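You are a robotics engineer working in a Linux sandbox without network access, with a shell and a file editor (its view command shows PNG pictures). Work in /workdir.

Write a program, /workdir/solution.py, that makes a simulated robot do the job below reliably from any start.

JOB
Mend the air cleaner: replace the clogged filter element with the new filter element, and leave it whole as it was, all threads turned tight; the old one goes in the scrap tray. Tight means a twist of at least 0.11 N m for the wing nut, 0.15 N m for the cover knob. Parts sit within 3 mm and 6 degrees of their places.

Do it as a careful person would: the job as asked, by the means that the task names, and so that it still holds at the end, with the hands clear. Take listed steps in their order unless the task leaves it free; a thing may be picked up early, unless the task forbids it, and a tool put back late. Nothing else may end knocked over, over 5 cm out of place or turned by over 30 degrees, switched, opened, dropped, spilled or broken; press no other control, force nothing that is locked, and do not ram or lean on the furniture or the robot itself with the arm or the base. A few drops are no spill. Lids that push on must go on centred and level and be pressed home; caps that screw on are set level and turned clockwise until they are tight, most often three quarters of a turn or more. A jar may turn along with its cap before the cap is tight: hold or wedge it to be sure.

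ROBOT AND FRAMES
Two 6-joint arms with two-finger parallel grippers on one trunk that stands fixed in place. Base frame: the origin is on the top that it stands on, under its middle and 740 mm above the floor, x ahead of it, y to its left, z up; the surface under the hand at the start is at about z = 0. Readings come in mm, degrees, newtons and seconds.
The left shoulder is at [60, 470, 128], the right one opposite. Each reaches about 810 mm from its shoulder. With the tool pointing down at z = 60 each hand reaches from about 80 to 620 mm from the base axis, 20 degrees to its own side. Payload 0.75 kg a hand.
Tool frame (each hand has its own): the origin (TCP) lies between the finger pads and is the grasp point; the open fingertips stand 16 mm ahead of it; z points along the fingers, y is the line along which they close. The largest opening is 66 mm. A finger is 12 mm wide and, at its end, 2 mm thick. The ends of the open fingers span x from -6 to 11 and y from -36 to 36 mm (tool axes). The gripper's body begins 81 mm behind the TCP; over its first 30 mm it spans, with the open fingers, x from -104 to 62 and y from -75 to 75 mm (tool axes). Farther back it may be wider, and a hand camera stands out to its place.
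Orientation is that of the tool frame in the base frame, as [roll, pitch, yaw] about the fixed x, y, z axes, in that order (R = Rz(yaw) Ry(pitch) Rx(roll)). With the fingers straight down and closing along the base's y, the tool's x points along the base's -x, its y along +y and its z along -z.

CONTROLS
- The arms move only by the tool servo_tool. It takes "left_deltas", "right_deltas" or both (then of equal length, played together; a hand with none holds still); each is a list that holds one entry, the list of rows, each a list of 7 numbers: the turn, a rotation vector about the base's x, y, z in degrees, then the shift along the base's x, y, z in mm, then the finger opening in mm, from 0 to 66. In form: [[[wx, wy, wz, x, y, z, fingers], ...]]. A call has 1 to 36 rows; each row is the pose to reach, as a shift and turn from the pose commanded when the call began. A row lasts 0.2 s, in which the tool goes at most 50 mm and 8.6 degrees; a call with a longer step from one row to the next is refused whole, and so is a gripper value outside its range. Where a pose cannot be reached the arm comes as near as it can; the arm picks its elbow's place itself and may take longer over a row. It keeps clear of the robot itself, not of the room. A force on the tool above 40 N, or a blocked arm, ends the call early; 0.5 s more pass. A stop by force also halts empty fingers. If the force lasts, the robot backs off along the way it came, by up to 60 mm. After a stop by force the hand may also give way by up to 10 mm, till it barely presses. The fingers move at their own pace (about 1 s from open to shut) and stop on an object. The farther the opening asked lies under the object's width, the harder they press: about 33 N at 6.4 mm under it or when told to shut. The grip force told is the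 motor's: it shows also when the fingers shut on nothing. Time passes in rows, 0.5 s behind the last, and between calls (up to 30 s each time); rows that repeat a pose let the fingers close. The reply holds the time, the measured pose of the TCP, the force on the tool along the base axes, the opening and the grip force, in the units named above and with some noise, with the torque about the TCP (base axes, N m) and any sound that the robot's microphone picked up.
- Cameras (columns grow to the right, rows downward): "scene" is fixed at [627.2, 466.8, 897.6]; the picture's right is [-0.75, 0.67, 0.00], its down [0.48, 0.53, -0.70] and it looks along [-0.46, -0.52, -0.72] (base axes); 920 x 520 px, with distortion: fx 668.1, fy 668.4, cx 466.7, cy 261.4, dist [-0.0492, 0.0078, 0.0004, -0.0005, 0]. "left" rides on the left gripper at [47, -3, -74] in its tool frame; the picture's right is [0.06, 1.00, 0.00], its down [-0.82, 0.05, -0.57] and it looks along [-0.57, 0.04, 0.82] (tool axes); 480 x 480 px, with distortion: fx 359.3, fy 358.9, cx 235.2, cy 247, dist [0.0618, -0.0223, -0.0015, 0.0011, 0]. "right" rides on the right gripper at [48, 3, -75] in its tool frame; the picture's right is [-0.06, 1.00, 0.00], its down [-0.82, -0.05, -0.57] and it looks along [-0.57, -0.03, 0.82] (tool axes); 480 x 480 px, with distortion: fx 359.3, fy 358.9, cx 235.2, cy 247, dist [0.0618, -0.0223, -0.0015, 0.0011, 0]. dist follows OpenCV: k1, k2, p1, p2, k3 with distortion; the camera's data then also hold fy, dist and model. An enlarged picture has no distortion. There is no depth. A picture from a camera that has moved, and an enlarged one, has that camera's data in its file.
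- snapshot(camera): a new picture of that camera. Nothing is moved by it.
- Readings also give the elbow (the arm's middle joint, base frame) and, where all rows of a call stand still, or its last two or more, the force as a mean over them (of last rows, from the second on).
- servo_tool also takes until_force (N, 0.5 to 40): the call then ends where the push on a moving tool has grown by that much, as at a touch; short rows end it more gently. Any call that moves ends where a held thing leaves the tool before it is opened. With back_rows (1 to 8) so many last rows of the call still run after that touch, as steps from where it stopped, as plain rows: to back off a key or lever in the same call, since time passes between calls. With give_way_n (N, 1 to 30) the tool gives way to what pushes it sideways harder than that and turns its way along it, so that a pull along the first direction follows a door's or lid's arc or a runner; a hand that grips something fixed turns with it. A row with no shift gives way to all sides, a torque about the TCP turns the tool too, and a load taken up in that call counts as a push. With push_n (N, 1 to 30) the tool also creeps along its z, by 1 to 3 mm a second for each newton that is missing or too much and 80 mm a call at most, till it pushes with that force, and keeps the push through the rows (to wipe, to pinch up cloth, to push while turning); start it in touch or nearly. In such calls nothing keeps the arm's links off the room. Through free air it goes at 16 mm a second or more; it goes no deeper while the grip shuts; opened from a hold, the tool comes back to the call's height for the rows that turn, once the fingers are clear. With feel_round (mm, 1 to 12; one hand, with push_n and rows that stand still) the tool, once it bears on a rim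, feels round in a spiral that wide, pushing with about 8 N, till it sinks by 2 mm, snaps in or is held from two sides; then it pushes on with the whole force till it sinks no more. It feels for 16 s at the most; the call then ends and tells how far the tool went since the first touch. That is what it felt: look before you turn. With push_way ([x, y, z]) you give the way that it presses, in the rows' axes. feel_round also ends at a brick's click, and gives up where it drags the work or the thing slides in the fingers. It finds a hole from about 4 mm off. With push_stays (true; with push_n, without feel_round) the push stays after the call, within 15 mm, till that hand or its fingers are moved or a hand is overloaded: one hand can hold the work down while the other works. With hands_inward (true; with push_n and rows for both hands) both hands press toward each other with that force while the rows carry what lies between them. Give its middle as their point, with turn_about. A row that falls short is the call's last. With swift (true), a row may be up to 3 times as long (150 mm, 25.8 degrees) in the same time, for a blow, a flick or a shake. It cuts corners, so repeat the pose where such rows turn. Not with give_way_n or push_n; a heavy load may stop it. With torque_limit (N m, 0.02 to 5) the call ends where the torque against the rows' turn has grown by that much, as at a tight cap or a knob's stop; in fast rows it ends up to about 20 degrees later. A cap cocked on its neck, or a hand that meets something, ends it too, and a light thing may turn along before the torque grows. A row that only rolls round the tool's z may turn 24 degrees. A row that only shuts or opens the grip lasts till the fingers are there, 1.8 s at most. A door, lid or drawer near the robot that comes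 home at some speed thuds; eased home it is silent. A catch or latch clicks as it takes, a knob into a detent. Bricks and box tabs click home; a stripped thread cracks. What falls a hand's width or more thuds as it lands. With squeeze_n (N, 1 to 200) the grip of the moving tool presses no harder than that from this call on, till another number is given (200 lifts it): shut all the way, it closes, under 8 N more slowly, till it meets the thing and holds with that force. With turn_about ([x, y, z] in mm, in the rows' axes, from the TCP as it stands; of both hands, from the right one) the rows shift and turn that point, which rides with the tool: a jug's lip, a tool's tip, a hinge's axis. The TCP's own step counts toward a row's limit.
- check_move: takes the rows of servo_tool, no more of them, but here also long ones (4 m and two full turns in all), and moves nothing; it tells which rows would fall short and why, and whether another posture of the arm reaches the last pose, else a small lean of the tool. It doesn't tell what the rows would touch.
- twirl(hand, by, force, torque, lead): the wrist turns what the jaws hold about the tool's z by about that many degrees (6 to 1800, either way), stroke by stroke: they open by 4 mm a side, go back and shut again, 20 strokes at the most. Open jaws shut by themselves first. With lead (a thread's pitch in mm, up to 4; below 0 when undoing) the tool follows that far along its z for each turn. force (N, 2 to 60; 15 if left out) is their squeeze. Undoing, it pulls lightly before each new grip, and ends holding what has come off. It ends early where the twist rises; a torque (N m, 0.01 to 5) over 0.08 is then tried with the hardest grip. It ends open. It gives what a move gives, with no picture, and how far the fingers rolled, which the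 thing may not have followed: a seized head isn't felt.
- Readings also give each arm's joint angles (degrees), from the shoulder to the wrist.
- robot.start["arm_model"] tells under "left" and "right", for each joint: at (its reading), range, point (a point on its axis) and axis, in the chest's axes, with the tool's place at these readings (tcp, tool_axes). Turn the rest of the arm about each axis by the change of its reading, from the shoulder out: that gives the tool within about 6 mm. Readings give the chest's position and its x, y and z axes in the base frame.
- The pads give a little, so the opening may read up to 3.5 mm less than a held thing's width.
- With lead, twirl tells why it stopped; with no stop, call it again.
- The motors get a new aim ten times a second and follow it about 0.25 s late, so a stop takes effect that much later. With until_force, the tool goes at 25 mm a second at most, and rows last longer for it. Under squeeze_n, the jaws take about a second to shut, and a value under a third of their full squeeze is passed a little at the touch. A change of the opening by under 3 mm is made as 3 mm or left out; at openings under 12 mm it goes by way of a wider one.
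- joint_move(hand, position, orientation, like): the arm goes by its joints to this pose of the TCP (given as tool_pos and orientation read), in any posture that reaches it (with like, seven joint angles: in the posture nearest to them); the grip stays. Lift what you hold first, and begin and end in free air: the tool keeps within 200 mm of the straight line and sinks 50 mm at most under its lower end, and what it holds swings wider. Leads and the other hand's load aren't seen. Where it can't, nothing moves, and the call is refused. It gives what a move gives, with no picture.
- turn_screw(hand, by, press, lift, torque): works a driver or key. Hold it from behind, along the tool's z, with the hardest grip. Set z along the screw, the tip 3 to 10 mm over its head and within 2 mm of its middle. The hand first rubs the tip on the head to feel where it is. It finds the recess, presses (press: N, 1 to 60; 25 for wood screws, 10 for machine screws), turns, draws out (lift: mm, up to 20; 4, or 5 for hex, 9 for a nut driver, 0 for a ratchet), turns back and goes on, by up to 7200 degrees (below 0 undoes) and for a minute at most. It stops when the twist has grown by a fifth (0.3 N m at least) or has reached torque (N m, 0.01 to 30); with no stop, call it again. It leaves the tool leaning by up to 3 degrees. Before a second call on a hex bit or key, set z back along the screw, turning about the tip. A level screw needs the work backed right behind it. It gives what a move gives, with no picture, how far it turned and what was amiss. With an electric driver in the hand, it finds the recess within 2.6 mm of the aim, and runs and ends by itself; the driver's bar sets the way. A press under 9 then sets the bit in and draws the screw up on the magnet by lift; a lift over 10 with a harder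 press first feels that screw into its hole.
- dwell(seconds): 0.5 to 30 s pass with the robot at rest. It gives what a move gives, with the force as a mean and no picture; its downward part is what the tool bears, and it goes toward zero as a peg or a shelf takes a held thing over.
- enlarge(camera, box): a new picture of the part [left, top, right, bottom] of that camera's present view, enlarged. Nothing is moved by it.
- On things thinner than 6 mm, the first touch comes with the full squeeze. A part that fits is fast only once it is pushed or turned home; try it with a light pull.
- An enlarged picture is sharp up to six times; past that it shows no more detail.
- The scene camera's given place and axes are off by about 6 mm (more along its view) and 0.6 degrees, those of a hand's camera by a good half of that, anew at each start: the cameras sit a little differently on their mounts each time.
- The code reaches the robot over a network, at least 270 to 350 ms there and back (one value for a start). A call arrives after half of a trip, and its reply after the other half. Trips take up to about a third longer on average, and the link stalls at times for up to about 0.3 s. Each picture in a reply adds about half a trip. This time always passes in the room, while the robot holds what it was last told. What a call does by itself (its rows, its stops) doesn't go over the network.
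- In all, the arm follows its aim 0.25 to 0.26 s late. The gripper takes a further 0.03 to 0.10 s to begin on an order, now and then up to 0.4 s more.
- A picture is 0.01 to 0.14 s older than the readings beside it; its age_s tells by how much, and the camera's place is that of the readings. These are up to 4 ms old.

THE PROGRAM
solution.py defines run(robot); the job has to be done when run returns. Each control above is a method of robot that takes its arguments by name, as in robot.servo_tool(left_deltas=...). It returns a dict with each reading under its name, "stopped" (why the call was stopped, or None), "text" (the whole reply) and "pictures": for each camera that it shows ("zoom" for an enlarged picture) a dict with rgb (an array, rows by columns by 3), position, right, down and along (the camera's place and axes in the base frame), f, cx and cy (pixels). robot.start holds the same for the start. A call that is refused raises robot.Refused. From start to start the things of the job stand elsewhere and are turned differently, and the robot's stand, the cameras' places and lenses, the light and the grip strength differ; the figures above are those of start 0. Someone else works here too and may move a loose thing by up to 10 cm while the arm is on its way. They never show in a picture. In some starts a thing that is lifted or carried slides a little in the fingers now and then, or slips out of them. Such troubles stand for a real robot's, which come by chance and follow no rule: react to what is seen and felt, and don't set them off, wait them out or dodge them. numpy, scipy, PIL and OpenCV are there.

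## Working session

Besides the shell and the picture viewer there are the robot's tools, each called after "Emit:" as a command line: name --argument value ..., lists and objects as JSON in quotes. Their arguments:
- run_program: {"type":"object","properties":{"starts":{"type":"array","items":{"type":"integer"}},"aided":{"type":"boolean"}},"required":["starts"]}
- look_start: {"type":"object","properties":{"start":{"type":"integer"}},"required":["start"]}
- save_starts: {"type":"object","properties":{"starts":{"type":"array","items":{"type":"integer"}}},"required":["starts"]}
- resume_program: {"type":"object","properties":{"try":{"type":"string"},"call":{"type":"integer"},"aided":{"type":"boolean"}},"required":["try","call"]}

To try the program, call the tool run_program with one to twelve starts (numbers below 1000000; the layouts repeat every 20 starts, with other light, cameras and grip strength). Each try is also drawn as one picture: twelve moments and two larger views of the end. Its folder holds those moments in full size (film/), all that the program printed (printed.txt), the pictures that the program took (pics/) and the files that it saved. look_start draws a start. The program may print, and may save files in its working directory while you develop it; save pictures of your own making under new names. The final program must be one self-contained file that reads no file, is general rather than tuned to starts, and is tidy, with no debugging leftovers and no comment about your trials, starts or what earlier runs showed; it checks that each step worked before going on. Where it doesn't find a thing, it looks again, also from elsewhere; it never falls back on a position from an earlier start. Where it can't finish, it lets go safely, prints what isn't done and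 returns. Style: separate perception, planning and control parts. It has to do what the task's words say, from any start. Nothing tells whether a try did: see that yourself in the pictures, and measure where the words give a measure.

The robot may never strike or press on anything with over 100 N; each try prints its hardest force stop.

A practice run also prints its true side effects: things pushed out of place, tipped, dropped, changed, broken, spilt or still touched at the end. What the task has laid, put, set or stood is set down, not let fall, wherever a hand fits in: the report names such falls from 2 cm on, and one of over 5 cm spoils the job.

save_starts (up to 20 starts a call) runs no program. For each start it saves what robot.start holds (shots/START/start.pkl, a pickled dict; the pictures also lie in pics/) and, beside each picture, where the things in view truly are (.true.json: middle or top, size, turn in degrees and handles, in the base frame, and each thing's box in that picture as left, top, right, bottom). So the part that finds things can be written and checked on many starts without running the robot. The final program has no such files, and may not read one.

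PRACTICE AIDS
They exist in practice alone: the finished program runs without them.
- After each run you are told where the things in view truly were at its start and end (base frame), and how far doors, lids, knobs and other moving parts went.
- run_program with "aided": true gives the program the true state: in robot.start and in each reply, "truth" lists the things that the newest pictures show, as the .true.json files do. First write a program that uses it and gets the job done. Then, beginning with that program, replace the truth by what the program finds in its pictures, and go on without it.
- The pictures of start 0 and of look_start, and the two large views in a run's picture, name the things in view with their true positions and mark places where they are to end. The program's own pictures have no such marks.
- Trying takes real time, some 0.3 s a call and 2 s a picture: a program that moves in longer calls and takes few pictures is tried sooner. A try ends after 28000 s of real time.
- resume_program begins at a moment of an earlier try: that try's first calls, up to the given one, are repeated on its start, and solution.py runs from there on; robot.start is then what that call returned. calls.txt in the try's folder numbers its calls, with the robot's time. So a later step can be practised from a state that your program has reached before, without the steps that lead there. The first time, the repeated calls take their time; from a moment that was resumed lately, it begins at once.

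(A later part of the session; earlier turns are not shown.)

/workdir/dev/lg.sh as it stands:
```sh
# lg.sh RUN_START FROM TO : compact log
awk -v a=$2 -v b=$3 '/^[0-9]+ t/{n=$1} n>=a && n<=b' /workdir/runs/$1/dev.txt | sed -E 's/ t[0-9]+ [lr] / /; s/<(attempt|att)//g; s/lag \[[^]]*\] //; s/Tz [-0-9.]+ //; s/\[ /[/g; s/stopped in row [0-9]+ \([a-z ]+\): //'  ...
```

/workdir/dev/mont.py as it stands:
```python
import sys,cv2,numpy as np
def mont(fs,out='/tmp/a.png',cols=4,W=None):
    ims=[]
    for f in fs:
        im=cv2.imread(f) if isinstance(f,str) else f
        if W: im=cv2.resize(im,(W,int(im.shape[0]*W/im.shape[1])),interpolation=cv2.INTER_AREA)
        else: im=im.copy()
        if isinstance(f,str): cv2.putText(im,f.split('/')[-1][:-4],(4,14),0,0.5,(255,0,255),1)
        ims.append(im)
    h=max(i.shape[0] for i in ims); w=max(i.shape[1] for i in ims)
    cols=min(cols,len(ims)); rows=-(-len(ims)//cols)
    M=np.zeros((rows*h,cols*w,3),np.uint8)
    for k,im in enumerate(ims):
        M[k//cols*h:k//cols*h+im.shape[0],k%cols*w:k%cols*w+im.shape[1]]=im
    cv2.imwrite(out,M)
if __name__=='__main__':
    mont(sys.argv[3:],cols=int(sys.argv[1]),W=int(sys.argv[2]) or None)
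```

Emit:
run_program --starts '[421,433,438,442]' --aided true

```text
start 421: the program ran to its end; ended at 1148 s after 690 calls; force stops 0; side effects: none; picture: runs/050_start421/film.png
truly, at the start (base frame, mm): new filter element middle [119.0, -272.0, 23.0], turned 6.0 degrees; air cleaner cover middle [220.0, -120.0, 68.0], turned 90.0 degrees; cover knob middle [220.0, -120.0, 121.0], turned 90.0 degrees; scrap top [100.0, 150.0, 4.0], turned 90.0 degrees
truly, at the end (base frame, mm): new filter element middle [119.0, -272.0, 23.0], turned 6.0 degrees; foam sleeve middle [220.0, -120.0, 43.0], turned 90.0 degrees; sealing washer middle [220.0, -120.0, 76.0], turned 90.0 degrees; wide washer middle [220.0, -120.0, 82.0], turned 90.0 degrees; air cleaner cover middle [385.0, -179.0, 42.0], turned 90.0 degrees; wing nut middle [235.0, -40.0, 21.0], turned -129.0 degrees; cover knob middle [193.0, -227.0, 13.0], turned -128.0 degrees; clogged filter element middle [220.0, -120.0, 49.0], turned 90.0 degrees; scrap top [100.0, 150.0, 4.0], turned 90.0 degrees; scrap tray middle [100.0, 150.0, 15.0], turned 90.0 degrees

start 433: the program ran to its end; ended at 1632 s after 1174 calls; force stops 0; side effects: none; picture: runs/050_start433/film.png
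truly, at the start (base frame, mm): new filter element middle [251.0, 271.0, 23.0], turned -35.0 degrees; air cleaner cover middle [130.0, -30.0, 68.0], turned -90.0 degrees; cover knob middle [130.0, -30.0, 121.0], turned -90.0 degrees; scrap top [250.0, -300.0, 4.0], turned -90.0 degrees; leaflet middle [461.0, -89.0, 133.0], turned -79.0 degrees; scrap tray middle [250.0, -300.0, 15.0], turned -90.0 degrees
truly, at the end (base frame, mm): air cleaner cover middle [130.0, -31.0, 68.0], turned -89.0 degrees; cover knob middle [52.0, 344.0, 11.0], turned 67.0 degrees; clogged filter element middle [246.0, -14.0, 23.0], turned -90.0 degrees; scrap top [250.0, -300.0, 4.0], turned -90.0 degrees; scrap tray middle [250.0, -300.0, 15.0], turned -90.0 degrees; leaflet middle [461.0, -89.0, 133.0], turned -79.0 degrees

start 438: the program ran to its end; ended at 2116 s after 1495 calls; force stops 0; side effects: none; picture: runs/050_start438/film.png
truly, at the start (base frame, mm): new filter element middle [328.0, 159.0, 23.0], turned 93.0 degrees; air cleaner cover middle [180.0, 120.0, 68.0], turned -90.0 degrees; cover knob middle [180.0, 120.0, 121.0], turned -90.0 degrees; scrap top [300.0, -150.0, 4.0], turned -90.0 degrees; scrap tray middle [300.0, -150.0, 15.0], turned -90.0 degrees; leaflet middle [551.0, 183.0, 133.0], turned -90.0 degrees
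truly, at the end (base frame, mm): air cleaner cover middle [180.0, 119.0, 68.0], turned -91.0 degrees; cover knob middle [154.0, 230.0, 12.0], turned 129.0 degrees; clogged filter element middle [173.0, -55.0, 23.0], turned -90.0 degrees; scrap top [300.0, -150.0, 4.0], turned -90.0 degrees; scrap tray middle [300.0, -150.0, 15.0], turned -90.0 degrees; leaflet middle [551.0, 183.0, 133.0], turned -90.0 degrees

start 442: the program ran to its end; ended at 546 s after 339 calls; force stops 0; side effects: none; picture: runs/050_start442/film.png
truly, at the start (base frame, mm): new filter element middle [55.0, -270.0, 23.0], turned -132.0 degrees; air cleaner cover middle [120.0, -120.0, 68.0], turned 90.0 degrees; cover knob middle [120.0, -120.0, 121.0], turned 90.0 degrees; scrap top [0.0, 150.0, 4.0], turned 90.0 degrees
truly, at the end (base frame, mm): new filter element middle [55.0, -270.0, 23.0], turned -132.0 degrees; air cleaner cover middle [120.0, -120.0, 68.0], turned 90.0 degrees; cover knob middle [121.0, -201.0, 23.0], turned -112.0 degrees; scrap top [0.0, 150.0, 4.0], turned 90.0 degrees; scrap tray middle [0.0, 150.0, 15.0], turned 90.0 degrees
```

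```bash
cd /workdir; for s in 421 433 438 442; do echo "== $s"; grep -E '!!!|FAILED|DONE|=== STEP' runs/050_start$s/dev.txt | cut -c1-200 | grep -v "centre_sleeve<install \["; done
```

```text
== 421
!!! DROP SPOTS [('cover knob', [114.0, -27.0, 0.0]), ('wing nut', [-85.0, 15.0, 10.0]), ('wide washer', [54.0, 89.0, 0.0]), ('sealing washer', [112.0, 3.0, 0.0])]
!!! DROP PLAN []
=== STEP remove cover knob call 69 t 109.8
!!! DROPPED cover knob [114. -27. 0.]
!!! TROUBLE park<remove<do_next_step<att the cover knob left the fingers
!!! RECOVERED? cover knob True 6.8 true [107. -27. 13.] 12
=== STEP remove cover call 238 t 381.6
=== STEP remove wing nut call 286 t 449.4
!!! DROPPED wing nut [-85. 15. 10.]
!!! TROUBLE park<remove<do_next_step<att the wing nut left the fingers
!!! TROUBLE seek<recover<rec<do_next_step the wing nut is nowhere to be seen
!!! RECOVERED? wing nut False 6.8 true [-80. 15. 21.] 0
!!! TROUBLE seek<recover<rec<do_next_step the wing nut is nowhere to be seen
!!! RECOVERED? wing nut False 6.8 true [-80. 15. 21.] 0
!!! TROUBLE seek<recover<rec<do_next_step the wing nut is nowhere to be seen
!!! RECOVERED? wing nut False 6.8 true [-80. 15. 21.] 0
FAILED the wing nut is nowhere to be seen
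== 433
!!! DROP SPOTS [('cover knob', [-56.0, -80.0, 0.0]), ('wing nut', [118.0, -23.0, 0.0]), ('wide washer', [115.0, -10.0, 0.0]), ('sealing washer', [112.0, -18.0, 0.0])]
!!! DROP PLAN []
=== STEP remove cover knob call 73 t 113.0
!!! DROPPED cover knob [-56. -80. 0.]
!!! TROUBLE park<remove<do_next_step<att the cover knob left the fingers
!!! RECOVERED? cover knob True 6.3 true [-374. -78. 11.] 0
=== STEP remove cover call 220 t 341.3
=== STEP remove wing nut call 267 t 400.4
=== STEP remove wide washer call 480 t 696.1
=== STEP remove sealing washer call 522 t 750.0
!!! SURPRISE checked<park<park<remove view 547 cells 3 at [350. 103.33] near [250. 80. 0.]
!!! SURPRISE checked<park<park<remove view 547 cells 3 at [350. 103.33] near [250. 80. 0.]
=== STEP remove clogged filter element call 567 t 810.8
!!! SURPRISE checked<remove<do_next_step<att view 570 cells 10 at [340.5 29. ] near [240. -10. 0.]
!!! SURPRISE checked<remove<do_next_step<att view 570 cells 10 at [340.5 29. ] near [240. -10. 0.]
=== STEP install new filter element call 619 t 876.2
=== STEP install sealing washer call 677 t 946.4
!!! SURPRISE checked<fetch<install<do_next_step view 680 cells 10 at [333. 68.5] near [250.41 80.07 -0.84]
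!!! SURPRISE checked<fetch<install<do_next_step view 680 cells 10 at [333. 68.5] near [250.41 80.07 -0.84]
!!! SURPRISE checked<fetch<install<do_next_step view 683 cells 1 at [330. 100.] near [250.41 80.07 -0.84]
!!! SURPRISE checked<fetch<install<do_next_step view 683 cells 1 at [330. 100.] near [250.41 80.07 -0.84]
=== STEP install wide washer call 731 t 1009.5
=== STEP install wing nut call 780 t 1067.3
=== STEP install cover call 986 t 1379.9
=== STEP install cover knob call 1028 t 1430.6
!!! SURPRISE checked<fetch<install<do_next_step view 1031 cells 82 at [ 75.85 386.65] near [ 54.33 349.42 0.19]
!!! SURPRISE checked<fetch<install<do_next_step view 1031 cells 82 at [ 75.85 386.65] near [ 54.33 349.42 0.19]
!!! SURPRISE checked<fetch<install<do_next_step view 1034 cells 2 at [ 85. 370.] near [ 54.33 349.42 0.19]
!!! SURPRISE checked<fetch<install<do_next_step view 1034 cells 2 at [ 85. 370.] near [ 54.33 349.42 0.19]
!!! TROUBLE pick<move_to_room<fetch<install the fingers ran into something at the cover knob
!!! RECOVERED? cover knob True 6.3 true [-374. -78. 11.] 0
!!! SURPRISE checked<fetch<install<do_next_step view 1075 cells 1 at [-20. 415.] near [ 54.77 348.43 0.18]
!!! SURPRISE checked<fetch<install<do_next_step view 1075 cells 1 at [-20. 415.] near [ 54.77 348.43 0.18]
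!!! SURPRISE checked<fetch<install<do_next_step view 1078 cells 1 at [-30. 420.] near [ 54.77 348.43 0.18]
!!! SURPRISE checked<fetch<install<do_next_step view 1078 cells 1 at [-30. 420.] near [ 54.77 348.43 0.18]
!!! TROUBLE pick<move_to_room<fetch<install the fingers ran into something at the cover knob
!!! RECOVERED? cover knob True 6.3 true [-374. -78. 11.] 0
!!! TROUBLE pick<move_to_room<fetch<install the fingers ran into something at the cover knob
!!! RECOVERED? cover knob True 6.3 true [-374. -78. 11.] 0
!!! TROUBLE pick<move_to_room<fetch<install the fingers ran into something at the cover knob
FAILED the fingers ran into something at the cover knob
== 438
!!! DROP SPOTS [('cover knob', [-114.0, -28.0, 0.0]), ('wing nut', [-82.0, 17.0, 10.0]), ('wide washer', [-31.0, 88.0, 0.0]), ('sealing washer', [-112.0, -27.0, 0.0])]
!!! DROP PLAN []
=== STEP remove cover knob call 76 t 118.0
!!! DROPPED cover knob [-114. -28. 0.]
!!! TROUBLE park<remove<do_next_step<att the cover knob left the fingers
!!! RECOVERED? cover knob True 6.3 true [-111. -26. 12.] 11
=== STEP remove cover call 232 t 353.5
=== STEP remove wing nut call 281 t 421.8
!!! DROP skipped wing nut
=== STEP remove wide washer call 513 t 740.7
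!!! DROPPED wide washer [-31. 88. 0.]
!!! TROUBLE park<remove<do_next_step<att the wide washer left the fingers
!!! RECOVERED? wide washer True 0.0 true [-122. -125. 2.] 0
=== STEP remove sealing washer call 622 t 903.2
!!! DROPPED sealing washer [-112. -27. 0.]
!!! TROUBLE park<remove<do_next_step<att the sealing washer left the fingers
!!! TROUBLE see_on_bench<pick<move_to_room<recover the sealing washer is not where it was
!!! RECOVERED? sealing washer True 0.0 true [-108. -26. 28.] 10
!!! RECOVERED? sealing washer True 0.0 true [ 52. 124. 4.] 0
=== STEP remove clogged filter element call 820 t 1192.5
=== STEP install new filter element call 869 t 1251.8
=== STEP install sealing washer call 957 t 1355.1
=== STEP install wide washer call 1016 t 1423.4
=== STEP install wing nut call 1089 t 1504.3
=== STEP install cover call 1306 t 1834.7
=== STEP install cover knob call 1351 t 1890.0
!!! TROUBLE see_on_bench<pick<move_to_room<fetch the cover knob is not where it was
!!! RECOVERED? cover knob True 6.3 true [-110. -26. 12.] 10
!!! TROUBLE see_on_bench<pick<move_to_room<fetch the cover knob is not where it was
!!! RECOVERED? cover knob True 6.3 true [-110. -26. 12.] 10
!!! TROUBLE see_on_bench<pick<move_to_room<fetch the cover knob is not where it was
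!!! RECOVERED? cover knob True 6.3 true [-110. -26. 12.] 10
!!! TROUBLE see_on_bench<pick<move_to_room<fetch the cover knob is not where it was
FAILED the cover knob is not where it was
== 442
!!! DROP SPOTS [('cover knob', [85.0, -2.0, 10.0]), ('wing nut', [84.0, -8.0, 10.0]), ('wide washer', [-36.0, 87.0, 0.0]), ('sealing washer', [112.0, 14.0, 0.0])]
!!! DROP PLAN []
=== STEP remove cover knob call 69 t 109.7
!!! DROPPED cover knob [85. -2. 10.]
!!! TROUBLE park<remove<do_next_step<att the cover knob left the fingers
!!! TROUBLE see_on_bench<pick<move_to_room<recover the cover knob is not where it was
!!! RECOVERED? cover knob True 6.8 true [81. 1. 23.] 0
!!! TROUBLE see_on_bench<pick<move_to_room<recover the cover knob is not where it was
!!! RECOVERED? cover knob True 6.8 true [81. 1. 23.] 0
!!! TROUBLE see_on_bench<pick<move_to_room<recover the cover knob is not where it was
!!! RECOVERED? cover knob True 6.8 true [81. 1. 23.] 0
FAILED the cover knob is not where it was
```

```bash
cd /workdir; sh dev/lg.sh 050_start433 150 222 170 | tail -75
```

```text
150 play2<roll<unscrew [124.1 -25.4 134.1] h72 tl0.5 F [2 -13 -2] w 31.9  
151 play2<glide<follows_pull [124.1 -25.4 134.2] h72 tl0.5 F [2 -9 -7] w 31.9  
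152 play2<glide<follows_pull [124.2 -25.4 134.2] h72 tl0.5 F [0 -5 -11] w 31.9  
153 play2<glide<follows_pull [124.2 -25.4 134.2] h72 tl0.5 F [0 -3 -14] w 31.9  
154 play2<relax<release [124.1 -25.3 134.2] h72 tl0.5 F [2 -10 4] w 31.9  
155 play2<grip<release [124.3 -26.1 134.2] h72 tl0.7 F [2 -10 3] w 49.9  
156 play2<travel<grasp_to_turn [124.9 -24.7 147.4] h-108 tl0.2 F [3 -20 3] w 49.9  
157 play2<glide<grasp_to_turn [124.8 -25.4 144. ] h-108 tl0.1 F [0 -2 4] w 49.9  
158 play2<glide<grasp_to_turn [124.7 -25.1 139.7] h-108 tl0.1 F [0 -4 4] w 49.9  
159 play2<glide<grasp_to_turn [124.6 -24.8 134.7] h-108 tl0.1 F [0 -3 4] w 49.9  
160 play2<grip<grasp [125.1 -24. 132.5] h-107 tl0.4 F [0 -4 7] w 31.9  
161 play2<roll<unscrew [124. -25.9 132.9] h72 tl0.5 F [2 -14 -1] w 31.9  
162 play2<glide<follows_pull [124. -26. 133.] h72 tl0.5 F [0 3 -16] w 31.9  
163 play2<relax<release [124. -26. 133.] h72 tl0.5 F [0 -4 0] w 31.9  
164 play2<grip<release [124. -26. 133.] h72 tl0.5 F [2 -4 0] w 49.9  
165 play2<travel<grasp_to_turn [125.4 -23.3 146.4] h-107 tl0.5 F [0 -3 -5] w 49.9  
166 play2<glide<grasp_to_turn [125.3 -24.6 143.3] h-108 tl0.4 F [0 -2 4] w 49.9  
167 play2<glide<grasp_to_turn [125.2 -25.6 139.2] h-108 tl0.5 F [0 0 4] w 49.9  
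168 play2<glide<grasp_to_turn [125. -24.7 131.9] h-108 tl0.8 F [0 0 2] w 49.9  
169 play2<glide<grasp_to_turn [124.3 -24.2 133. ] h-108 tl0.8 F [0 -4 -4] w 49.9  
170 play2<glide<grasp_to_turn [124.5 -25.3 137.1] h-108 tl0.5 F [0 0 -6] w 49.9  
171 play2<grip<grasp [124.7 -25.2 137.4] h-108 tl0.4 F [1 -12 0] w 31.9  
172 play2<roll<unscrew [124.5 -25. 138.1] h72 tl0.2 F [3 -17 1] w 31.9  
173 play2<glide<follows_pull [124.5 -25. 138.1] h72 tl0.2 F [3 -12 -8] w 31.9  
174 play2<glide<follows_pull [124.5 -25. 138.1] h72 tl0.2 F [3 -13 -9] w 31.9  
175 play2<glide<follows_pull [124.5 -24.9 138.2] h72 tl0.3 F [3 -13 -10] w 31.9  
176 play2<glide<follows_pull [124.5 -24.9 138.2] h72 tl0.3 F [2 -12 -9] w 31.9  
177 play2<relax<release [124.5 -24.9 138.2] h72 tl0.3 F [2 -10 3] w 31.9  
178 play2<grip<release [124.5 -25.4 138.2] h72 tl0.4 F [1 -10 3] w 49.7  
179 play2<travel<grasp_to_turn [125.7 -24.9 148.6] h-108 tl0.1 F [2 -13 0] w 49.7  
180 play2<glide<grasp_to_turn [124.9 -24.5 145.7] h-108 tl0.0 F [1 -2 5] w 49.7  
181 play2<glide<grasp_to_turn [125.1 -25.2 142.7] h-108 tl0.1 F [0 -2 4] w 49.7  
182 play2<glide<grasp_to_turn [125.3 -26. 138.9] h-108 tl0.1 F [1 -2 4] w 49.7  
183 play2<glide<grasp_to_turn [125.2 -25.3 135.3] h-108 tl0.0 F [1 -3 5] w 49.7  
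184 play2<grip<grasp [124.8 -25.1 134.8] h-107 tl0.1 F [-1 6 2] w 31.9  
185 play2<roll<unscrew [124.5 -25.2 135.4] h72 tl0.2 F [2 -10 -1] w 31.9  
186 play2<glide<follows_pull [124.5 -24.7 137.4] h72 tl0.2 F [2 -7 -4] w 31.9  
187 play2<glide<follows_pull [124.4 -25.5 139.3] h72 tl0.5 F [1 -2 -6] w 31.9  
188 play2<glide<follows_pull [125.3 -25.3 140.7] h72 tl0.6 F [1 -2 -6] w 31.9  
189 play2<glide<lift_off [125.3 -25.5 145.6] h72 tl0.7 F [1 0 -6] w 31.9  
190 play2<travel<fly [42.8 34.9 159.5] h-36 tl21.7 F [-2 -13 1] w 31.9  ["left hand out of reach, approached as far as the arm can: row 21 (row 21: the arm would meet the
190 ANCHOR moved [0. 0. 0. 0. 0. 0.] adrift True lag [0.11 -0.34 0.01 -0.12 -0.26 0.18]
191 play2<hover<approach [42.8 35.1 159.6] h-36 tl21.7 F [-3 -12 0] w 31.9  ["left hand out of reach, approached as far as the arm can: row 1 (row 1: the arm would meet t
192 play2<hover<approach [42.8 35.2 159.6] h-36 tl21.7 F [-2 -11 2] w 31.9  ["left hand out of reach, approached as far as the arm can: row 1 (row 1: the arm would meet t
193 play2<hover<approach [42.8 35.3 159.6] h-36 tl21.7 F [-2 -11 1] w 31.9  ["left hand out of reach, approached as far as the arm can: row 1 (row 1: the arm would meet t
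194 play2<glide<park [42.8 35. 159.8] h-36 tl21.8 F [-1 -10 2] w 31.9  ["left hand out of reach, approached as far as the arm can: row 1 (row 1: the arm would meet the ro
195 play2<glide<park [42.8 35.1 159.8] h-36 tl21.8 F [-1 -10 2] w 31.9  ["left hand out of reach, approached as far as the arm can: row 1 (row 1: the arm would meet the r
196 play2<glide<park [42.8 35.1 159.8] h-36 tl21.8 F [-1 -9 1] w 31.9  ["left hand out of reach, approached as far as the arm can: row 1 (row 1: the arm would meet the ro
197 play2<glide<park [42.8 35.2 159.8] h-36 tl21.8 F [-2 -9 1] w 31.9  ["left hand out of reach, approached as far as the arm can: row 1 (row 1: the arm would meet the ro
198 play2<relax<release [43.3 34.9 166. ] h-36 tl22.3 F [-2 -10 0] w 31.9  
199 play2<grip<release [43.2 35. 166.3] h-36 tl22.4 F [-1 -11 1] w 46.9  ['heard: thud']
200 play2<go_straight<rise [43.4 36.3 235.2] h-36 tl23.1 F [0 -2 -5] w 46.9  
!!! DROPPED cover knob [-56. -80. 0.]
!!! TROUBLE park<remove<do_next_step the cover knob left the fingers
201 play2<travel<fly [124.7 -23.3 179.9] h-91 tl1.5 F [-3 16 -5] w 66.0  
202 ANCHOR moved [2.9 -0.8 -6.4 0.9 -1.2 -0.2] adrift False lag [0.21 -0.28 -0.66 -0.14 -0.16 0.37]
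SEE cover knob sight_on_stud<seek_on_stud c0.01 s0.00 v0.00 [124.8 -25.2 116.3] moved [0. 0. 0. 0. 0. 0.] 
SEE cover knob sight_on_stud<seek_on_stud c0.01 s0.00 v0.00 [124.8 -25.2 110. ] moved [0. 0. 0. 0. 0. 0.] 
SEE cover knob sight_on_stud<seek_on_stud c0.01 s0.00 v0.00 [124.8 -25.2 116. ] moved [0. 0. 0. 0. 0. 0.] 
205 play2<travel<fly [124.7 -24.9 171. ] h-51 tl0.1 F [0 -1 -4] w 66.0  
SEE cover knob sight_on_stud<seek_on_stud c0.00 s0.00 v0.00 [124.8 -25.2 116.3] moved [0. 0. 0. 0. 0. 0.] 
SEE cover knob sight_on_stud<seek_on_stud c0.00 s0.00 v0.00 [124.8 -25.2 110. ] moved [0. 0. 0. 0. 0. 0.] 
SEE cover knob sight_on_stud<seek_on_stud c0.00 s0.00 v0.00 [124.8 -25.2 116. ] moved [0. 0. 0. 0. 0. 0.] 
208 play2<travel<fly [46. 100.4 221.8] h-92 tl0.2 F [1 -11 3] w 66.0  
SEE scrap tray sightings<find c0.99 s0.80 v0.62 [238.5 -299.4 0.1] moved [15.6 -4.2 0.1 -0. -0. -0.1] ERR [-0.8 -1.8 0.1] yaw -0.1 tilt 0.1/0
211 play2<travel<fly [-4.5 69.5 220.1] h-35 tl0.2 F [3 11 -5] w 66.0  ["left hand out of reach, approached as far as the arm can: row 9 (row 9: the arm would meet the rob
212 ANCHOR moved [0.4 -0.3 0.1 -0.1 -0.1 0.3] adrift False lag [0.2 -0.33 -0.67 0.11 0.08 -0.1 ]
215 play2<travel<fly [104.8 56.5 219.2] h-162 tl0.0 F [-1 11 -6] w 66.0  
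218 play2<travel<fly [170.4 396.4 298.4] h-120 tl0.4 F [1 -1 -3] w 66.0  
SEE new filter element sightings<find c0.97 s1.00 v1.00 [250.8 275.1 0.9] moved [-0.1 -1.2 0.9 -0.1 -0. 0.6] ERR [-1.1 1.8 0.9] yaw 0.7 tilt 0.1/0
SEE cover knob sightings<find c0.88 s0.93 v1.00 [54.3 349.4 0.2] moved [1.7 0.8 0.2 0. 0. -17.7] ERR [-0. -0.9 0.2] yaw 0.5 tilt 0.0/0
!!! RECOVERED? cover knob True 6.3 true [-374. -78. 11.] 0
=== STEP remove cover call 220 t 341.3
221 play2<travel<fly [95.4 254.8 219.9] h-80 tl0.1 F [0 7 -4] w 66.0  
```

```bash
cd /workdir; sh dev/lg.sh 050_start433 1033 1062 230; cat dev/dv.py; cat dev/lg.sh
```

```text
1035 play2<travel<fly [57.7 415.2 220.4] h-93 tl0.5 F [1 3 -4] w 66.0  
1038 play2<travel<fly [52.8 349.9 83.8] h-91 tl0.3 F [2 -1 4] w 57.0  
1039 play2<hover<approach [53.9 350.8 74.6] h-91 tl0.1 F [-1 0 6] w 57.0  
1040 play2<hover<approach [54. 350.1 67.7] h-91 tl0.1 F [0 0 4] w 57.0  
1041 play2<hover<approach [54.6 349.8 61.9] h-91 tl0.5 F [1 -1 5] w 57.0  
SEE cover knob see_on_bench<pick c0.95 s0.96 v1.00 [53.7 351. 0.1] moved [-0.6 1.6 -0.1 -0. 0. -0.4] ERR [-0.7 0.7 0.1] yaw 0.1 tilt 0.0/0
1044 play2<travel<fly [51.7 351.2 80.1] h-104 tl0.1 F [1 0 -5] w 57.0  
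1045 play2<hover<approach [51.8 351. 80.3] h-104 tl0.1 F [-1 2 -4] w 57.0  ["left hand out of reach, approached as far as the arm can: row 1 (row 1: the arm would meet the robot's body; short by 12.0 mm and 1.0 degrees)"]
1046 play2<hover<approach [51.7 350.8 80.5] h-104 tl0.0 F [0 2 -4] w 57.0  ["left hand out of reach, approached as far as the arm can: row 1 (row 1: the arm would meet the robot's body; short by 13.0 mm and 2.0 degrees)"]
1047 play2<hover<approach [51.7 350.6 80.7] h-104 tl0.0 F [-1 1 -4] w 57.0  ["left hand out of reach, approached as far as the arm can: row 1 (row 1: the arm would meet the robot's body; short by 18.0 mm and 2.0 degrees)"]
SEE cover knob see_on_bench<pick c0.93 s0.94 v1.00 [53.9 350.8 -0.2] moved [0.2 -0.2 -0.3 0. -0. 0.2] ERR [-0.5 0.5 -0.2] yaw 0.3 tilt 0.0/0
1050 play2<glide<pick [51.8 350.2 81.1] h-104 tl0.1 F [-1 1 -3] w 57.0  ["left hand out of reach, approached as far as the arm can: row 1 (row 1: the arm would meet the robot's body; short by 8.0 mm and 2.0 degrees)"]
1051 play2<glide<pick [51.8 350. 81.1] h-104 tl0.1 F [0 1 -3] w 57.0  ["left hand out of reach, approached as far as the arm can: row 1 (row 1: the arm would meet the robot's body; short by 9.0 mm and 2.0 degrees)"]
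1052 play2<glide<pick [51.8 349.9 81.3] h-104 tl0.1 F [-1 1 -2] w 57.0  ["left hand out of reach, approached as far as the arm can: row 1 (row 1: the arm would meet the robot's body; short by 8.0 mm and 2.0 degrees)"]
1053 play2<glide<pick [51.8 349.8 81.4] h-104 tl0.1 F [-1 1 -2] w 57.0  ["left hand out of reach, approached as far as the arm can: row 1 (row 1: the arm would meet the robot's body; short by 8.0 mm and 2.0 degrees)"]
!!! TROUBLE pick<move_to_room<fetch<install the fingers ran into something at the cover knob
1054 play2<travel<fly [58.8 413.8 221.6] h-93 tl0.9 F [0 -1 -6] w 66.0  
1055 ANCHOR moved [-0.9 1.8 0.9 -0. -0.1 -0. ] adrift False lag [0.14 0.24 -0.31 0.08 0.08 0.22]
SEE clogged filter element sightings<find c0.93 s0.87 v1.00 [242.3 -13.3 0.4] moved [11.1 -29.4 0.4 -0.2 -0. -0.1] ERR [1.2 -1.7 0.4] yaw 0.4 tilt 0.2/0
SEE cover knob sightings<find c0.89 s0.97 v1.00 [54.8 348.4 0.2] moved [-0.3 2. 0.2 0. -0. -0.1] ERR [0.4 -1.9 0.2] yaw 0.2 tilt 0.0/0
1058 play2<travel<fly [-6. 376.2 220.1] h-23 tl0.3 F [2 3 -4] w 66.0  
1061 play2<travel<fly [115.3 370.3 219.2] h-163 tl0.3 F [-3 3 -4] w 66.0  
"""dev helpers on top of src"""
import sys,glob,json,pickle,os
sys.path.insert(0,'/workdir/dev')
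for f in sorted(glob.glob('/workdir/src/[a-y]_*.py')): exec(compile(open(f).read(),f,'exec'),globals())
np.set_printoptions(precision=2, suppress=True, linewidth=200)
from mont import mont
def pic(f):
    d=json.load(open(f[:-4]+'.json')); d['rgb']=cv2.imread(f)[:,:,::-1].copy(); return d
def overlay(view,pieces,S=2,reach=3,box=None):
    im=cv2.resize(np.clip(view.rgb,0,255).astype(np.uint8)[:,:,::-1].copy(),None,fx=S,fy=S,interpolation=cv2.INTER_CUBIC)
    e=visible_edges(view,pieces)
    if len(e.piece):
        o=edge_offsets(view,pieces,e,reach)
        for p,n,d in zip(e.pixel,e.normal,o):
            q=lambda x: tuple(np.round(((x+.5)*S-.5)*8).astype(int))
            if np.isfinite(d): cv2.line(im,q(p),q(p+n*d*4),(0,255,255),1,cv2.LINE_AA,3)
            cv2.circle(im,q(p),8,(255,0,255) if np.isfinite(d) else (255,255,0),-1,cv2.LINE_AA,3)
    if box is not None: im=im[box[1]*S:box[3]*S,box[0]*S:box[2]*S]
    return im
def crop(view,pieces,size=300,pad=12):
    q=view.pixels(corners_of(pieces)); c=(q.max(0)+q.min(0))/2; r=int(min(240,(q.max(0)-q.min(0)).max()/2+pad)); S=3 if r<100 else 2 if r<170 else 1
    return cv2.resize(cv2.getRectSubPix(overlay(view,pieces,S=S),(2*S*r,2*S*r),tuple(c*S)),(size,size),interpolation=cv2.INTER_AREA)
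def view_of(e):
    v=View(e['pic'],e['gains']); v.camera=e['camera']; hand=e['hand'] if 'hand' in e else e['tool']@PADS
    v.hide(placed(fingers(e['width'])+finger_roots(e['width']),hand)); return v
def bundle(items,make,p0,sp,spv,rounds=(6,3,2,2),verbose=True):
    """items: list of (view,ctx,hidden); make(p,ctx,v)->pieces. Shared p, per-view v."""
    p0=np.array(p0,float); p=p0.copy(); sp=np.array(sp,float); spv=np.array(spv,float); V=[np.zeros(len(spv)) for _ in items]; n=len(p)
    for reach in rounds:
        H=np.diag(sp**-2.); g=-(p-p0)/sp**2; st=[]
        for k,(view,ctx) in enumerate(items):
            f=fit_outlines(view,lambda v:make(p,ctx,v),spv,(8,6,4,reach) if reach==rounds[0] else (reach,),V[k]); V[k]=f.values; st.append(f)
            if f.count<20: continue
            P=make(p,ctx,V[k]); e=visible_edges(view,P); o=edge_offsets(view,P,e,reach); s=np.isfinite(o)
            first=np.cumsum([0]+[len(x.points) for x in P])[e.piece]
            def out(x):
                c=view.pixels(np.vstack([q.points for q in make(x[:n],ctx,x[n:])])); sh=e.share[:,None]
                return np.sum((c[first+e.start]*(1-sh)+c[first+e.end]*sh-e.pixel)*e.normal,1)[s]
            x=np.r_[p,V[k]]; J=np.array([out(x+.02*d)/.02 for d in np.eye(len(x))]).T; w=1/(1+(o[s]/(reach/3))**2)**2
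            A=J.T*w@J; b=J.T*w@o[s]; A[n:,n:]+=np.diag(spv**-2.); b[n:]-=V[k]/spv**2
            Ai=np.linalg.inv(A[n:,n:]); H+=A[:n,:n]-A[:n,n:]@Ai@A[n:,:n]; g+=b[:n]-A[:n,n:]@Ai@b[n:]
        p=p+np.linalg.solve(H,g)
        if verbose: print('p',p,'err %.3f sup %.2f'%(np.median([f.error for f in st]),np.median([f.support for f in st])))
    if verbose: print('sd',np.sqrt(np.diag(np.linalg.inv(H))))
    return p,V,st
def toolpose(r,side): return pose(r[side+'_tool_pos'],Rotation.from_euler('xyz',r[side+'_orientation'],degrees=True).as_matrix())
def load(run):
    d=glob.glob('/workdir/runs/%s*'%run)[0]; L=pickle.load(open(d+'/log.pkl','rb')); R=pickle.load(open(d+'/replies.pkl','rb'))
    for e in L:
        e['pic']=R[e['n']]['pictures'][e['side']]
        if isinstance(e['pic']['rgb'],bytes): e['pic']['rgb']=cv2.imdecode(np.frombuffer(e['pic']['rgb'],np.uint8),1)
        pass; e['T']={t['name']:t for t in e['truth'] or []}
    return L
def sheet(ims,cols,w=None,labels=None,out='/tmp/a.png'):
    if w: ims=[cv2.resize(i,(w,int(i.shape[0]*w/i.shape[1])),interpolation=cv2.INTER_AREA if w<i.shape[1] else cv2.INTER_CUBIC) for i in ims]
    h=max(i.shape[0] for i in ims); w=max(i.shape[1] for i in ims); S=np.zeros((h*((len(ims)+cols-1)//cols),w*cols,3),np.uint8)
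    for k,i in enumerate(ims):
        y,x=k//cols*h,k%cols*w; S[y:y+i.shape[0],x:x+i.shape[1]]=i
        if labels: cv2.putText(S,str(labels[k]),(x+3,y+13),0,.42,(255,255,255),1,cv2.LINE_AA)
    if os.path.exists(out): os.remove(out)
    cv2.imwrite(out,S)
def bgr(e): return np.ascontiguousarray(e['pic']['rgb'][:,:,::-1])
def ortho(e,P,z,rx,ry,S=6,plane=None):
    """picture rectified on the level z of pose P, with 10 mm grid ticks"""
    v=View(e['pic'],e['gains']); xs=np.arange(-rx,rx,1/S); ys=np.arange(ry,-ry,-1/S); X,Y=np.meshgrid(xs,ys)
    pts=np.c_[X.ravel(),Y.ravel(),np.full(X.size,z)] if plane is None else np.c_[X.ravel(),np.zeros(X.size),Y.ravel()+z]
    px=v.pixels(carried(inverse(e['camera'])@P,pts)).reshape(*X.shape,2).astype(np.float32)
    im=np.clip(cv2.remap(v.rgb,px,None,cv2.INTER_CUBIC),0,255).astype(np.uint8)[:,:,::-1].copy()
    for x in range(-int(rx)//5*5,int(rx)+1,5):
        for y in range(-int(ry)//5*5,int(ry)+1,5): cv2.circle(im,(int((x+rx)*S),int((ry-y)*S)),2 if x%10==0 and y%10==0 else 1,(255,0,255) if x and y else (0,255,255),-1)
    return im
# lg.sh RUN_START FROM TO : compact log
awk -v a=$2 -v b=$3 '/^[0-9]+ t/{n=$1} n>=a && n<=b' /workdir/runs/$1/dev.txt | sed -E 's/ t[0-9]+ [lr] / /; s/<(attempt|att)//g; s/lag \[[^]]*\] //; s/Tz [-0-9.]+ //; s/\[ /[/g; s/stopped in row [0-9]+ \([a-z ]+\): //' | cut -c1-${4:-150}
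```

```bash
cd /workdir; grep -n "DROPPED cover knob" -A70 runs/050_start442/dev.txt | grep -E "SEE cover knob|TROUBLE|pick|RECOV" | grep -v sight_on_stud | cut -c1-210 | head -30; echo; grep -n "STEP install cover knob" -A30 runs/050_start438/dev.txt | cut -c1-200 | head -32
```

```text
203-!!! TROUBLE park<remove<do_next_step<att the cover knob left the fingers
217-SEE cover knob sightings<find c0.68 s0.63 v1.00 [ 134.8 -187.3 0.1] moved [ 1.7 -13.4 0.1 -0. -0. 11.1] ERR [ -4.1 1.2 -11.9] yaw 2.6 tilt 0.0/0
221-SEE cover knob sightings<find c0.75 s0.71 v1.00 [ 134.2 -184.3 0. ] moved [ 0.1 -24.4 0. 0. -0. 10.8] ERR [ -4.7 4.2 -12. ] yaw 2.3 tilt 0.0/0
225-SEE cover knob sightings<find_fallen c0.66 s0.75 v1.00 [ 138.7 -188.7 12.6] moved [ 4.8 -16.4 12.6 -0.1 0.9 8.2] ERR [-0.1 -0.2 0.6] yaw 0.2 tilt 0.9/0
226-SEE cover knob sightings<find_fallen c0.66 s0.73 v1.00 [ 138.7 -188.7 15.4] moved [ 5.7 -13.7 -2.6 0.7 -0.6 8. ] ERR [-0.4 -0.4 3.4] yaw 0.0 tilt 1.0/0
227-SEE cover knob sightings<find_fallen c0.66 s0.74 v1.00 [ 138.8 -188.7 16.7] moved [ 6.8 -11.1 -19.3 1.1 -1.5 8.4] ERR [-0.5 -0.5 4.7] yaw 0.4 tilt 1.9/0
228-SEE cover knob sightings<find_fallen c0.66 s0.74 v1.00 [ 138.7 -188.7 19.2] moved [ 7.6 -8.4 -34.8 1.7 -2.3 8.3] ERR [-0.7 -0.6 7.2] yaw 0.3 tilt 2.9/0
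229-SEE cover knob sightings<find_fallen c0.79 s0.85 v1.00 [ 137.9 -189.1 10.1] moved [ -2.6 -20.1 10.1 -0.3 -0.4 8.6] ERR [-1.1 -0.6 -1.9] yaw 0.6 tilt 0.5/0
230-SEE cover knob sightings<find_fallen c0.80 s0.83 v1.00 [ 138.3 -189. 11.3] moved [ -7.9 -20.4 -6.7 -0.5 -0.3 -21.1] ERR [-0.7 -0.4 -0.7] yaw 0.9 tilt 0.6/0
231-SEE cover knob sightings<find_fallen c0.79 s0.85 v1.00 [ 138.5 -188.9 12. ] moved [-13.4 -20.7 -24. -0.4 -0.2 -21.2] ERR [-0.4 -0.3 -0. ] yaw 0.8 tilt 0.4/0
232-SEE cover knob sightings<find_fallen c0.78 s0.86 v1.00 [ 138.9 -188.7 13.3] moved [-18.6 -20.9 -40.7 -0.5 0.3 8.5] ERR [-0. -0.1 1.3] yaw 0.5 tilt 0.6/0
237-SEE cover knob see_on_bench<pick c0.82 s0.79 v1.00 [ 137.8 -187.7 12.5] moved [-1.2 0.8 -0.5 -0. -0. -0.2] ERR [-1.2 0.6 0.5] yaw 0.0 tilt 0.8/0
238-253 t403 r play2<glide<pick [ 138.5 -194.6 66.8] h91 tl22.3 lag [ 0.2 0. -0.5] F [1 1 6] Tz 0.08 w 56.8  
239-254 t404 r play2<glide<pick [ 138.2 -193.5 60.8] h91 tl22.3 lag [ 0. 0.2 -0.6] F [0 1 6] Tz 0.08 w 56.8  
240-255 t405 r play2<glide<pick [ 137.3 -194.1 54.7] h90 tl22.5 lag [ 0.2 0.1 -0.6] F [0 0 5] Tz 0.13 w 56.8  
241-256 t406 r play2<glide<pick [ 137.5 -194.3 48.1] h90 tl22.6 lag [ 0.4 -0.1 -0.5] F [0 2 4] Tz 0.12 w 56.8  
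242-257 t408 r play2<glide<pick [ 138.5 -194. 40.1] h90 tl22.6 lag [ 0.2 -0. -0.4] F [0 2 5] Tz 0.1 w 56.8  
246-SEE cover knob see_on_bench<pick c0.72 s0.51 v1.00 [ 137.6 -186.3 11.1] moved [-0.2 1.4 -1.4 0. 0. -1.1] ERR [-1.4 2.1 -0.9] yaw -1.1 tilt 0.8/0
247-!!! TROUBLE see_on_bench<pick<move_to_room<recover the cover knob is not where it was
248-!!! RECOVERED? cover knob True 6.8 true [81. 1. 23.] 0
254-SEE cover knob sightings<find c0.68 s0.72 v1.00 [ 134.7 -187.6 0.2] moved [ 0.5 -15.3 0.2 0. -0. 1.1] ERR [ -4.3 0.9 -11.8] yaw 1.1 tilt 0.0/0
260-SEE cover knob sightings<find_fallen c0.66 s0.75 v1.00 [ 137.5 -188.5 13.5] moved [ 3.9 -16.3 13.5 0.1 0.9 8.1] ERR [-1.3 -0.1 1.5] yaw 0.1 tilt 0.9/0
261-SEE cover knob sightings<find_fallen c0.66 s0.75 v1.00 [ 137.6 -188.6 15.5] moved [ 4.9 -13.7 -2.5 0.6 -0.4 8.1] ERR [-1.4 -0.2 3.5] yaw 0.1 tilt 0.7/0
262-SEE cover knob sightings<find_fallen c0.66 s0.72 v1.00 [ 137.5 -188.6 17.3] moved [ 5.7 -11. -18.7 1. -0.7 8.3] ERR [-1.6 -0.3 5.3] yaw 0.3 tilt 1.2/0
263-SEE cover knob sightings<find_fallen c0.66 s0.69 v1.00 [ 136.9 -188.5 22.9] moved [ 6. -8.3 -31.1 2.7 -1.4 7.7] ERR [-2.3 -0.6 10.9] yaw -0.2 tilt 3.1/0
264-SEE cover knob sightings<find_fallen c0.79 s0.85 v1.00 [ 137.8 -189.1 10.1] moved [ -2.5 -19.9 10.1 -0.2 -0.6 8.3] ERR [-1.3 -0.6 -1.9] yaw 0.3 tilt 0.6/0
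265-SEE cover knob sightings<find_fallen c0.64 s0.72 v0.67 [-470.2 -15.4 -0.9] moved [ 9.6 -0.6 -0.9 0.2 -0.1 9.5] ERR [-607.6 178.5 -12.9] yaw 1.5 tilt 0.2/0
266-SEE cover knob sightings<find_fallen c0.80 s0.85 v1.00 [ 138. -189. 11.1] moved [ -7.8 -20.3 -6.9 -0.3 -0.4 -21. ] ERR [-1. -0.5 -0.9] yaw 1.0 tilt 0.5/0
267-SEE cover knob sightings<find_fallen c0.63 s0.74 v0.64 [-430.2 -24.3 16.5] moved [ 5.5 -0.5 -1.5 -0.1 0. -15.1] ERR [-567.6 169.2 4.5] yaw 6.9 tilt 0.1/0
268-SEE cover knob sightings<find_fallen c0.79 s0.84 v1.00 [ 138.2 -188.8 12. ] moved [-13.3 -20.6 -24. -0.2 0.1 8.5] ERR [-0.7 -0.3 -0. ] yaw 0.5 tilt 0.2/0

1311:=== STEP install cover knob call 1351 t 1890.0
1312-1352 t1893 l play2<travel<fly [137. 263.5 220.1] h-69 tl0.3 lag [-0.9 0.1 0.3] F [ 2 -7 2] Tz -0.03 w 66.0  
1313-1355 t1897 l play2<travel<fly [158.6 208.8 84. ] h-76 tl22.3 lag [-0. 0.2 -0.2] F [ 1 -2 4] Tz -0.04 w 57.1  
1314-1356 t1898 l play2<hover<approach [158.6 209.6 75.6] h-76 tl22.1 lag [-0.1 0.1 -0.1] F [ 1 -1 5] Tz -0.05 w 57.1  
1315-1357 t1899 l play2<hover<approach [159.3 209.4 69.5] h-76 tl22.2 lag [-0.1 0.2 -0.2] F [1 0 5] Tz -0.03 w 57.1  
1316-1358 t1900 l play2<hover<approach [157.3 209.5 62.2] h-76 tl22.1 lag [-0. 0.2 -0.4] F [ 0 -2 6] Tz -0.06 w 57.1  
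1317-SEE cover knob see_on_bench<pick c0.78 s0.56 v1.00 [161.9 205.3 1.3] moved [ 2.4 1.4 1.2 -0. 0. 1.9] ERR [1.1 1.1 0.3] yaw 0.6 tilt 0.0/10
1318-1361 t1903 l play2<glide<pick [160. 210.7 54.1] h-78 tl22.2 lag [ 0. 0. -0.1] F [ 0 -1 4] Tz 0.06 w 57.1  
1319-1362 t1904 l play2<glide<pick [161.2 210.7 46. ] h-78 tl22.1 lag [-0.1 0.2 -0.2] F [ 0 -3 5] Tz -0.06 w 57.1  
1320-1363 t1906 l play2<glide<pick [161.2 211.5 38.4] h-78 tl22.1 lag [ 0.1 0.1 -0.4] F [ 1 -1 5] Tz -0.1 w 57.1  
1321-1364 t1906 l play2<glide<pick [161.4 212.1 34.1] h-78 tl22.1 lag [ 0.2 -0. -0.4] F [ 0 -2 5] Tz -0.07 w 57.1  
1322-1365 t1908 l play2<glide<pick [159.4 210.4 28.8] h-78 tl22.3 lag [ 0.1 -0.1 0. ] F [ 0 -2 6] Tz -0.08 w 57.1  
1323-1366 t1909 l play2<glide<settle [161. 211.2 26.8] h-78 tl22.1 lag [-0.1 0.1 -0.5] F [-1 -2 5] Tz -0.08 w 57.1  
1324-1367 t1910 l play2<glide<settle [161.1 211. 25.8] h-78 tl22.3 lag [ 0.2 -0. -0.2] F [ 1 -1 4] Tz 0.06 w 57.1  
1325-1368 t1911 l play2<glide<settle [160.6 210.9 24.1] h-78 tl22.3 lag [ 0. -0.1 0.1] F [ 1 -1 4] Tz 0.05 w 57.1  
1326-1369 t1912 l play2<glide<settle [160.6 212. 22.3] h-79 tl21.9 lag [-0.1 0. -0.5] F [0 0 4] Tz -0.06 w 57.1  
1327-SEE cover knob see_on_bench<pick c0.71 s0.50 v1.00 [162.3 205.8 1.4] moved [ 0.3 0.4 0.1 -0. -0. -0.1] ERR [1.4 1.6 0.4] yaw 0.5 tilt 0.0/10
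1328-!!! TROUBLE see_on_bench<pick<move_to_room<fetch the cover knob is not where it was
1329-1372 t1917 l play2<travel<fly [139.1 266.6 219. ] h-69 tl0.1 lag [-0. -1. 0.3] F [-2 4 -6] Tz -0.01 w 66.0  
1330-SEE clogged filter element sightings<find c0.94 s0.63 v1.00 [179.9 -79.2 0.2] moved [ 5. -22.6 0.2 -0. -0. -1.1] ERR [0.7 1.6 0.2] yaw -1.0 tilt 0.0/0
1331-SEE scrap tray sightings<find c0.99 s0.72 v1.00 [ 305. -175. 0.3] moved [ 2.9 -20. 0.3 -0. -0.1 0.2] ERR [-1.1 1.1 0.3] yaw 0.2 tilt 0.1/0
1332-SEE cover knob sightings<find c0.85 s0.93 v1.00 [161.1 204.8 -0.1] moved [-4.8 3.4 -0.1 -0. -0. 0.5] ERR [ 0.3 0.7 -1.1] yaw 1.1 tilt 0.0/10
1333-1375 t1922 l play2<travel<fly [ 96.7 205.3 219.3] h1 tl0.1 lag [ 0.1 -1. -0.2] F [ 0 7 -4] Tz 0.02 w 66.0  
1334-1378 t1929 l play2<travel<fly [210. 249.2 218.7] h-139 tl0.2 lag [-0.1 -1. -0.2] F [-4 6 -4] Tz 0.04 w 66.0  
1335-1381 t1933 l play2<travel<fly [177.9 365.4 294.1] h-120 tl0.1 lag [-0.5 -0.9 0.2] F [ 0 0 -6] Tz -0.01 w 66.0  
1336-SEE clogged filter element sightings<find c0.92 s0.92 v1.00 [177.7 -82.2 0.2] moved [-0.4 -5.9 0.2 -0.1 -0. 1.3] ERR [-1.6 -1.3 0.2] yaw 1.4 tilt 0.1/0
1337-1384 t1937 l play2<travel<fly [166.7 158. 219.4] h-71 tl0.2 lag [ 0.2 -1.3 0. ] F [-2 8 -4] Tz -0.03 w 66.0  
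1338-1387 t1942 l play2<travel<fly [122. 97.1 218.9] h-2 tl0.1 lag [-0.1 -1.2 0.2] F [-1 9 -5] Tz -0.06 w 66.0  
1339-1390 t1949 l play2<travel<fly [237.3 135.1 220.1] h-141 tl0.2 lag [-0.3 -0.7 -0.2] F [-5 8 -5] Tz 0.02 w 66.0  
1340-SEE cover knob sightings<find_fallen c0.69 s0.92 v0.23 [22. 12.1 0.1] moved [-1.1 -6. 0.1 0.1 -0.4 -9.1] ERR [-138.6 -192.4 -0.9] yaw 11.9 tilt 0.4/10
1341-SEE cover knob sightings<find_fallen c0.63 s0.91 v0.22 [30.6 22. 18.3] moved [ -0.4 -7.2 0.3 0. -0.7 -16.2] ERR [-130. -182.4 17.3] yaw 4.8 tilt 0.7/10
```

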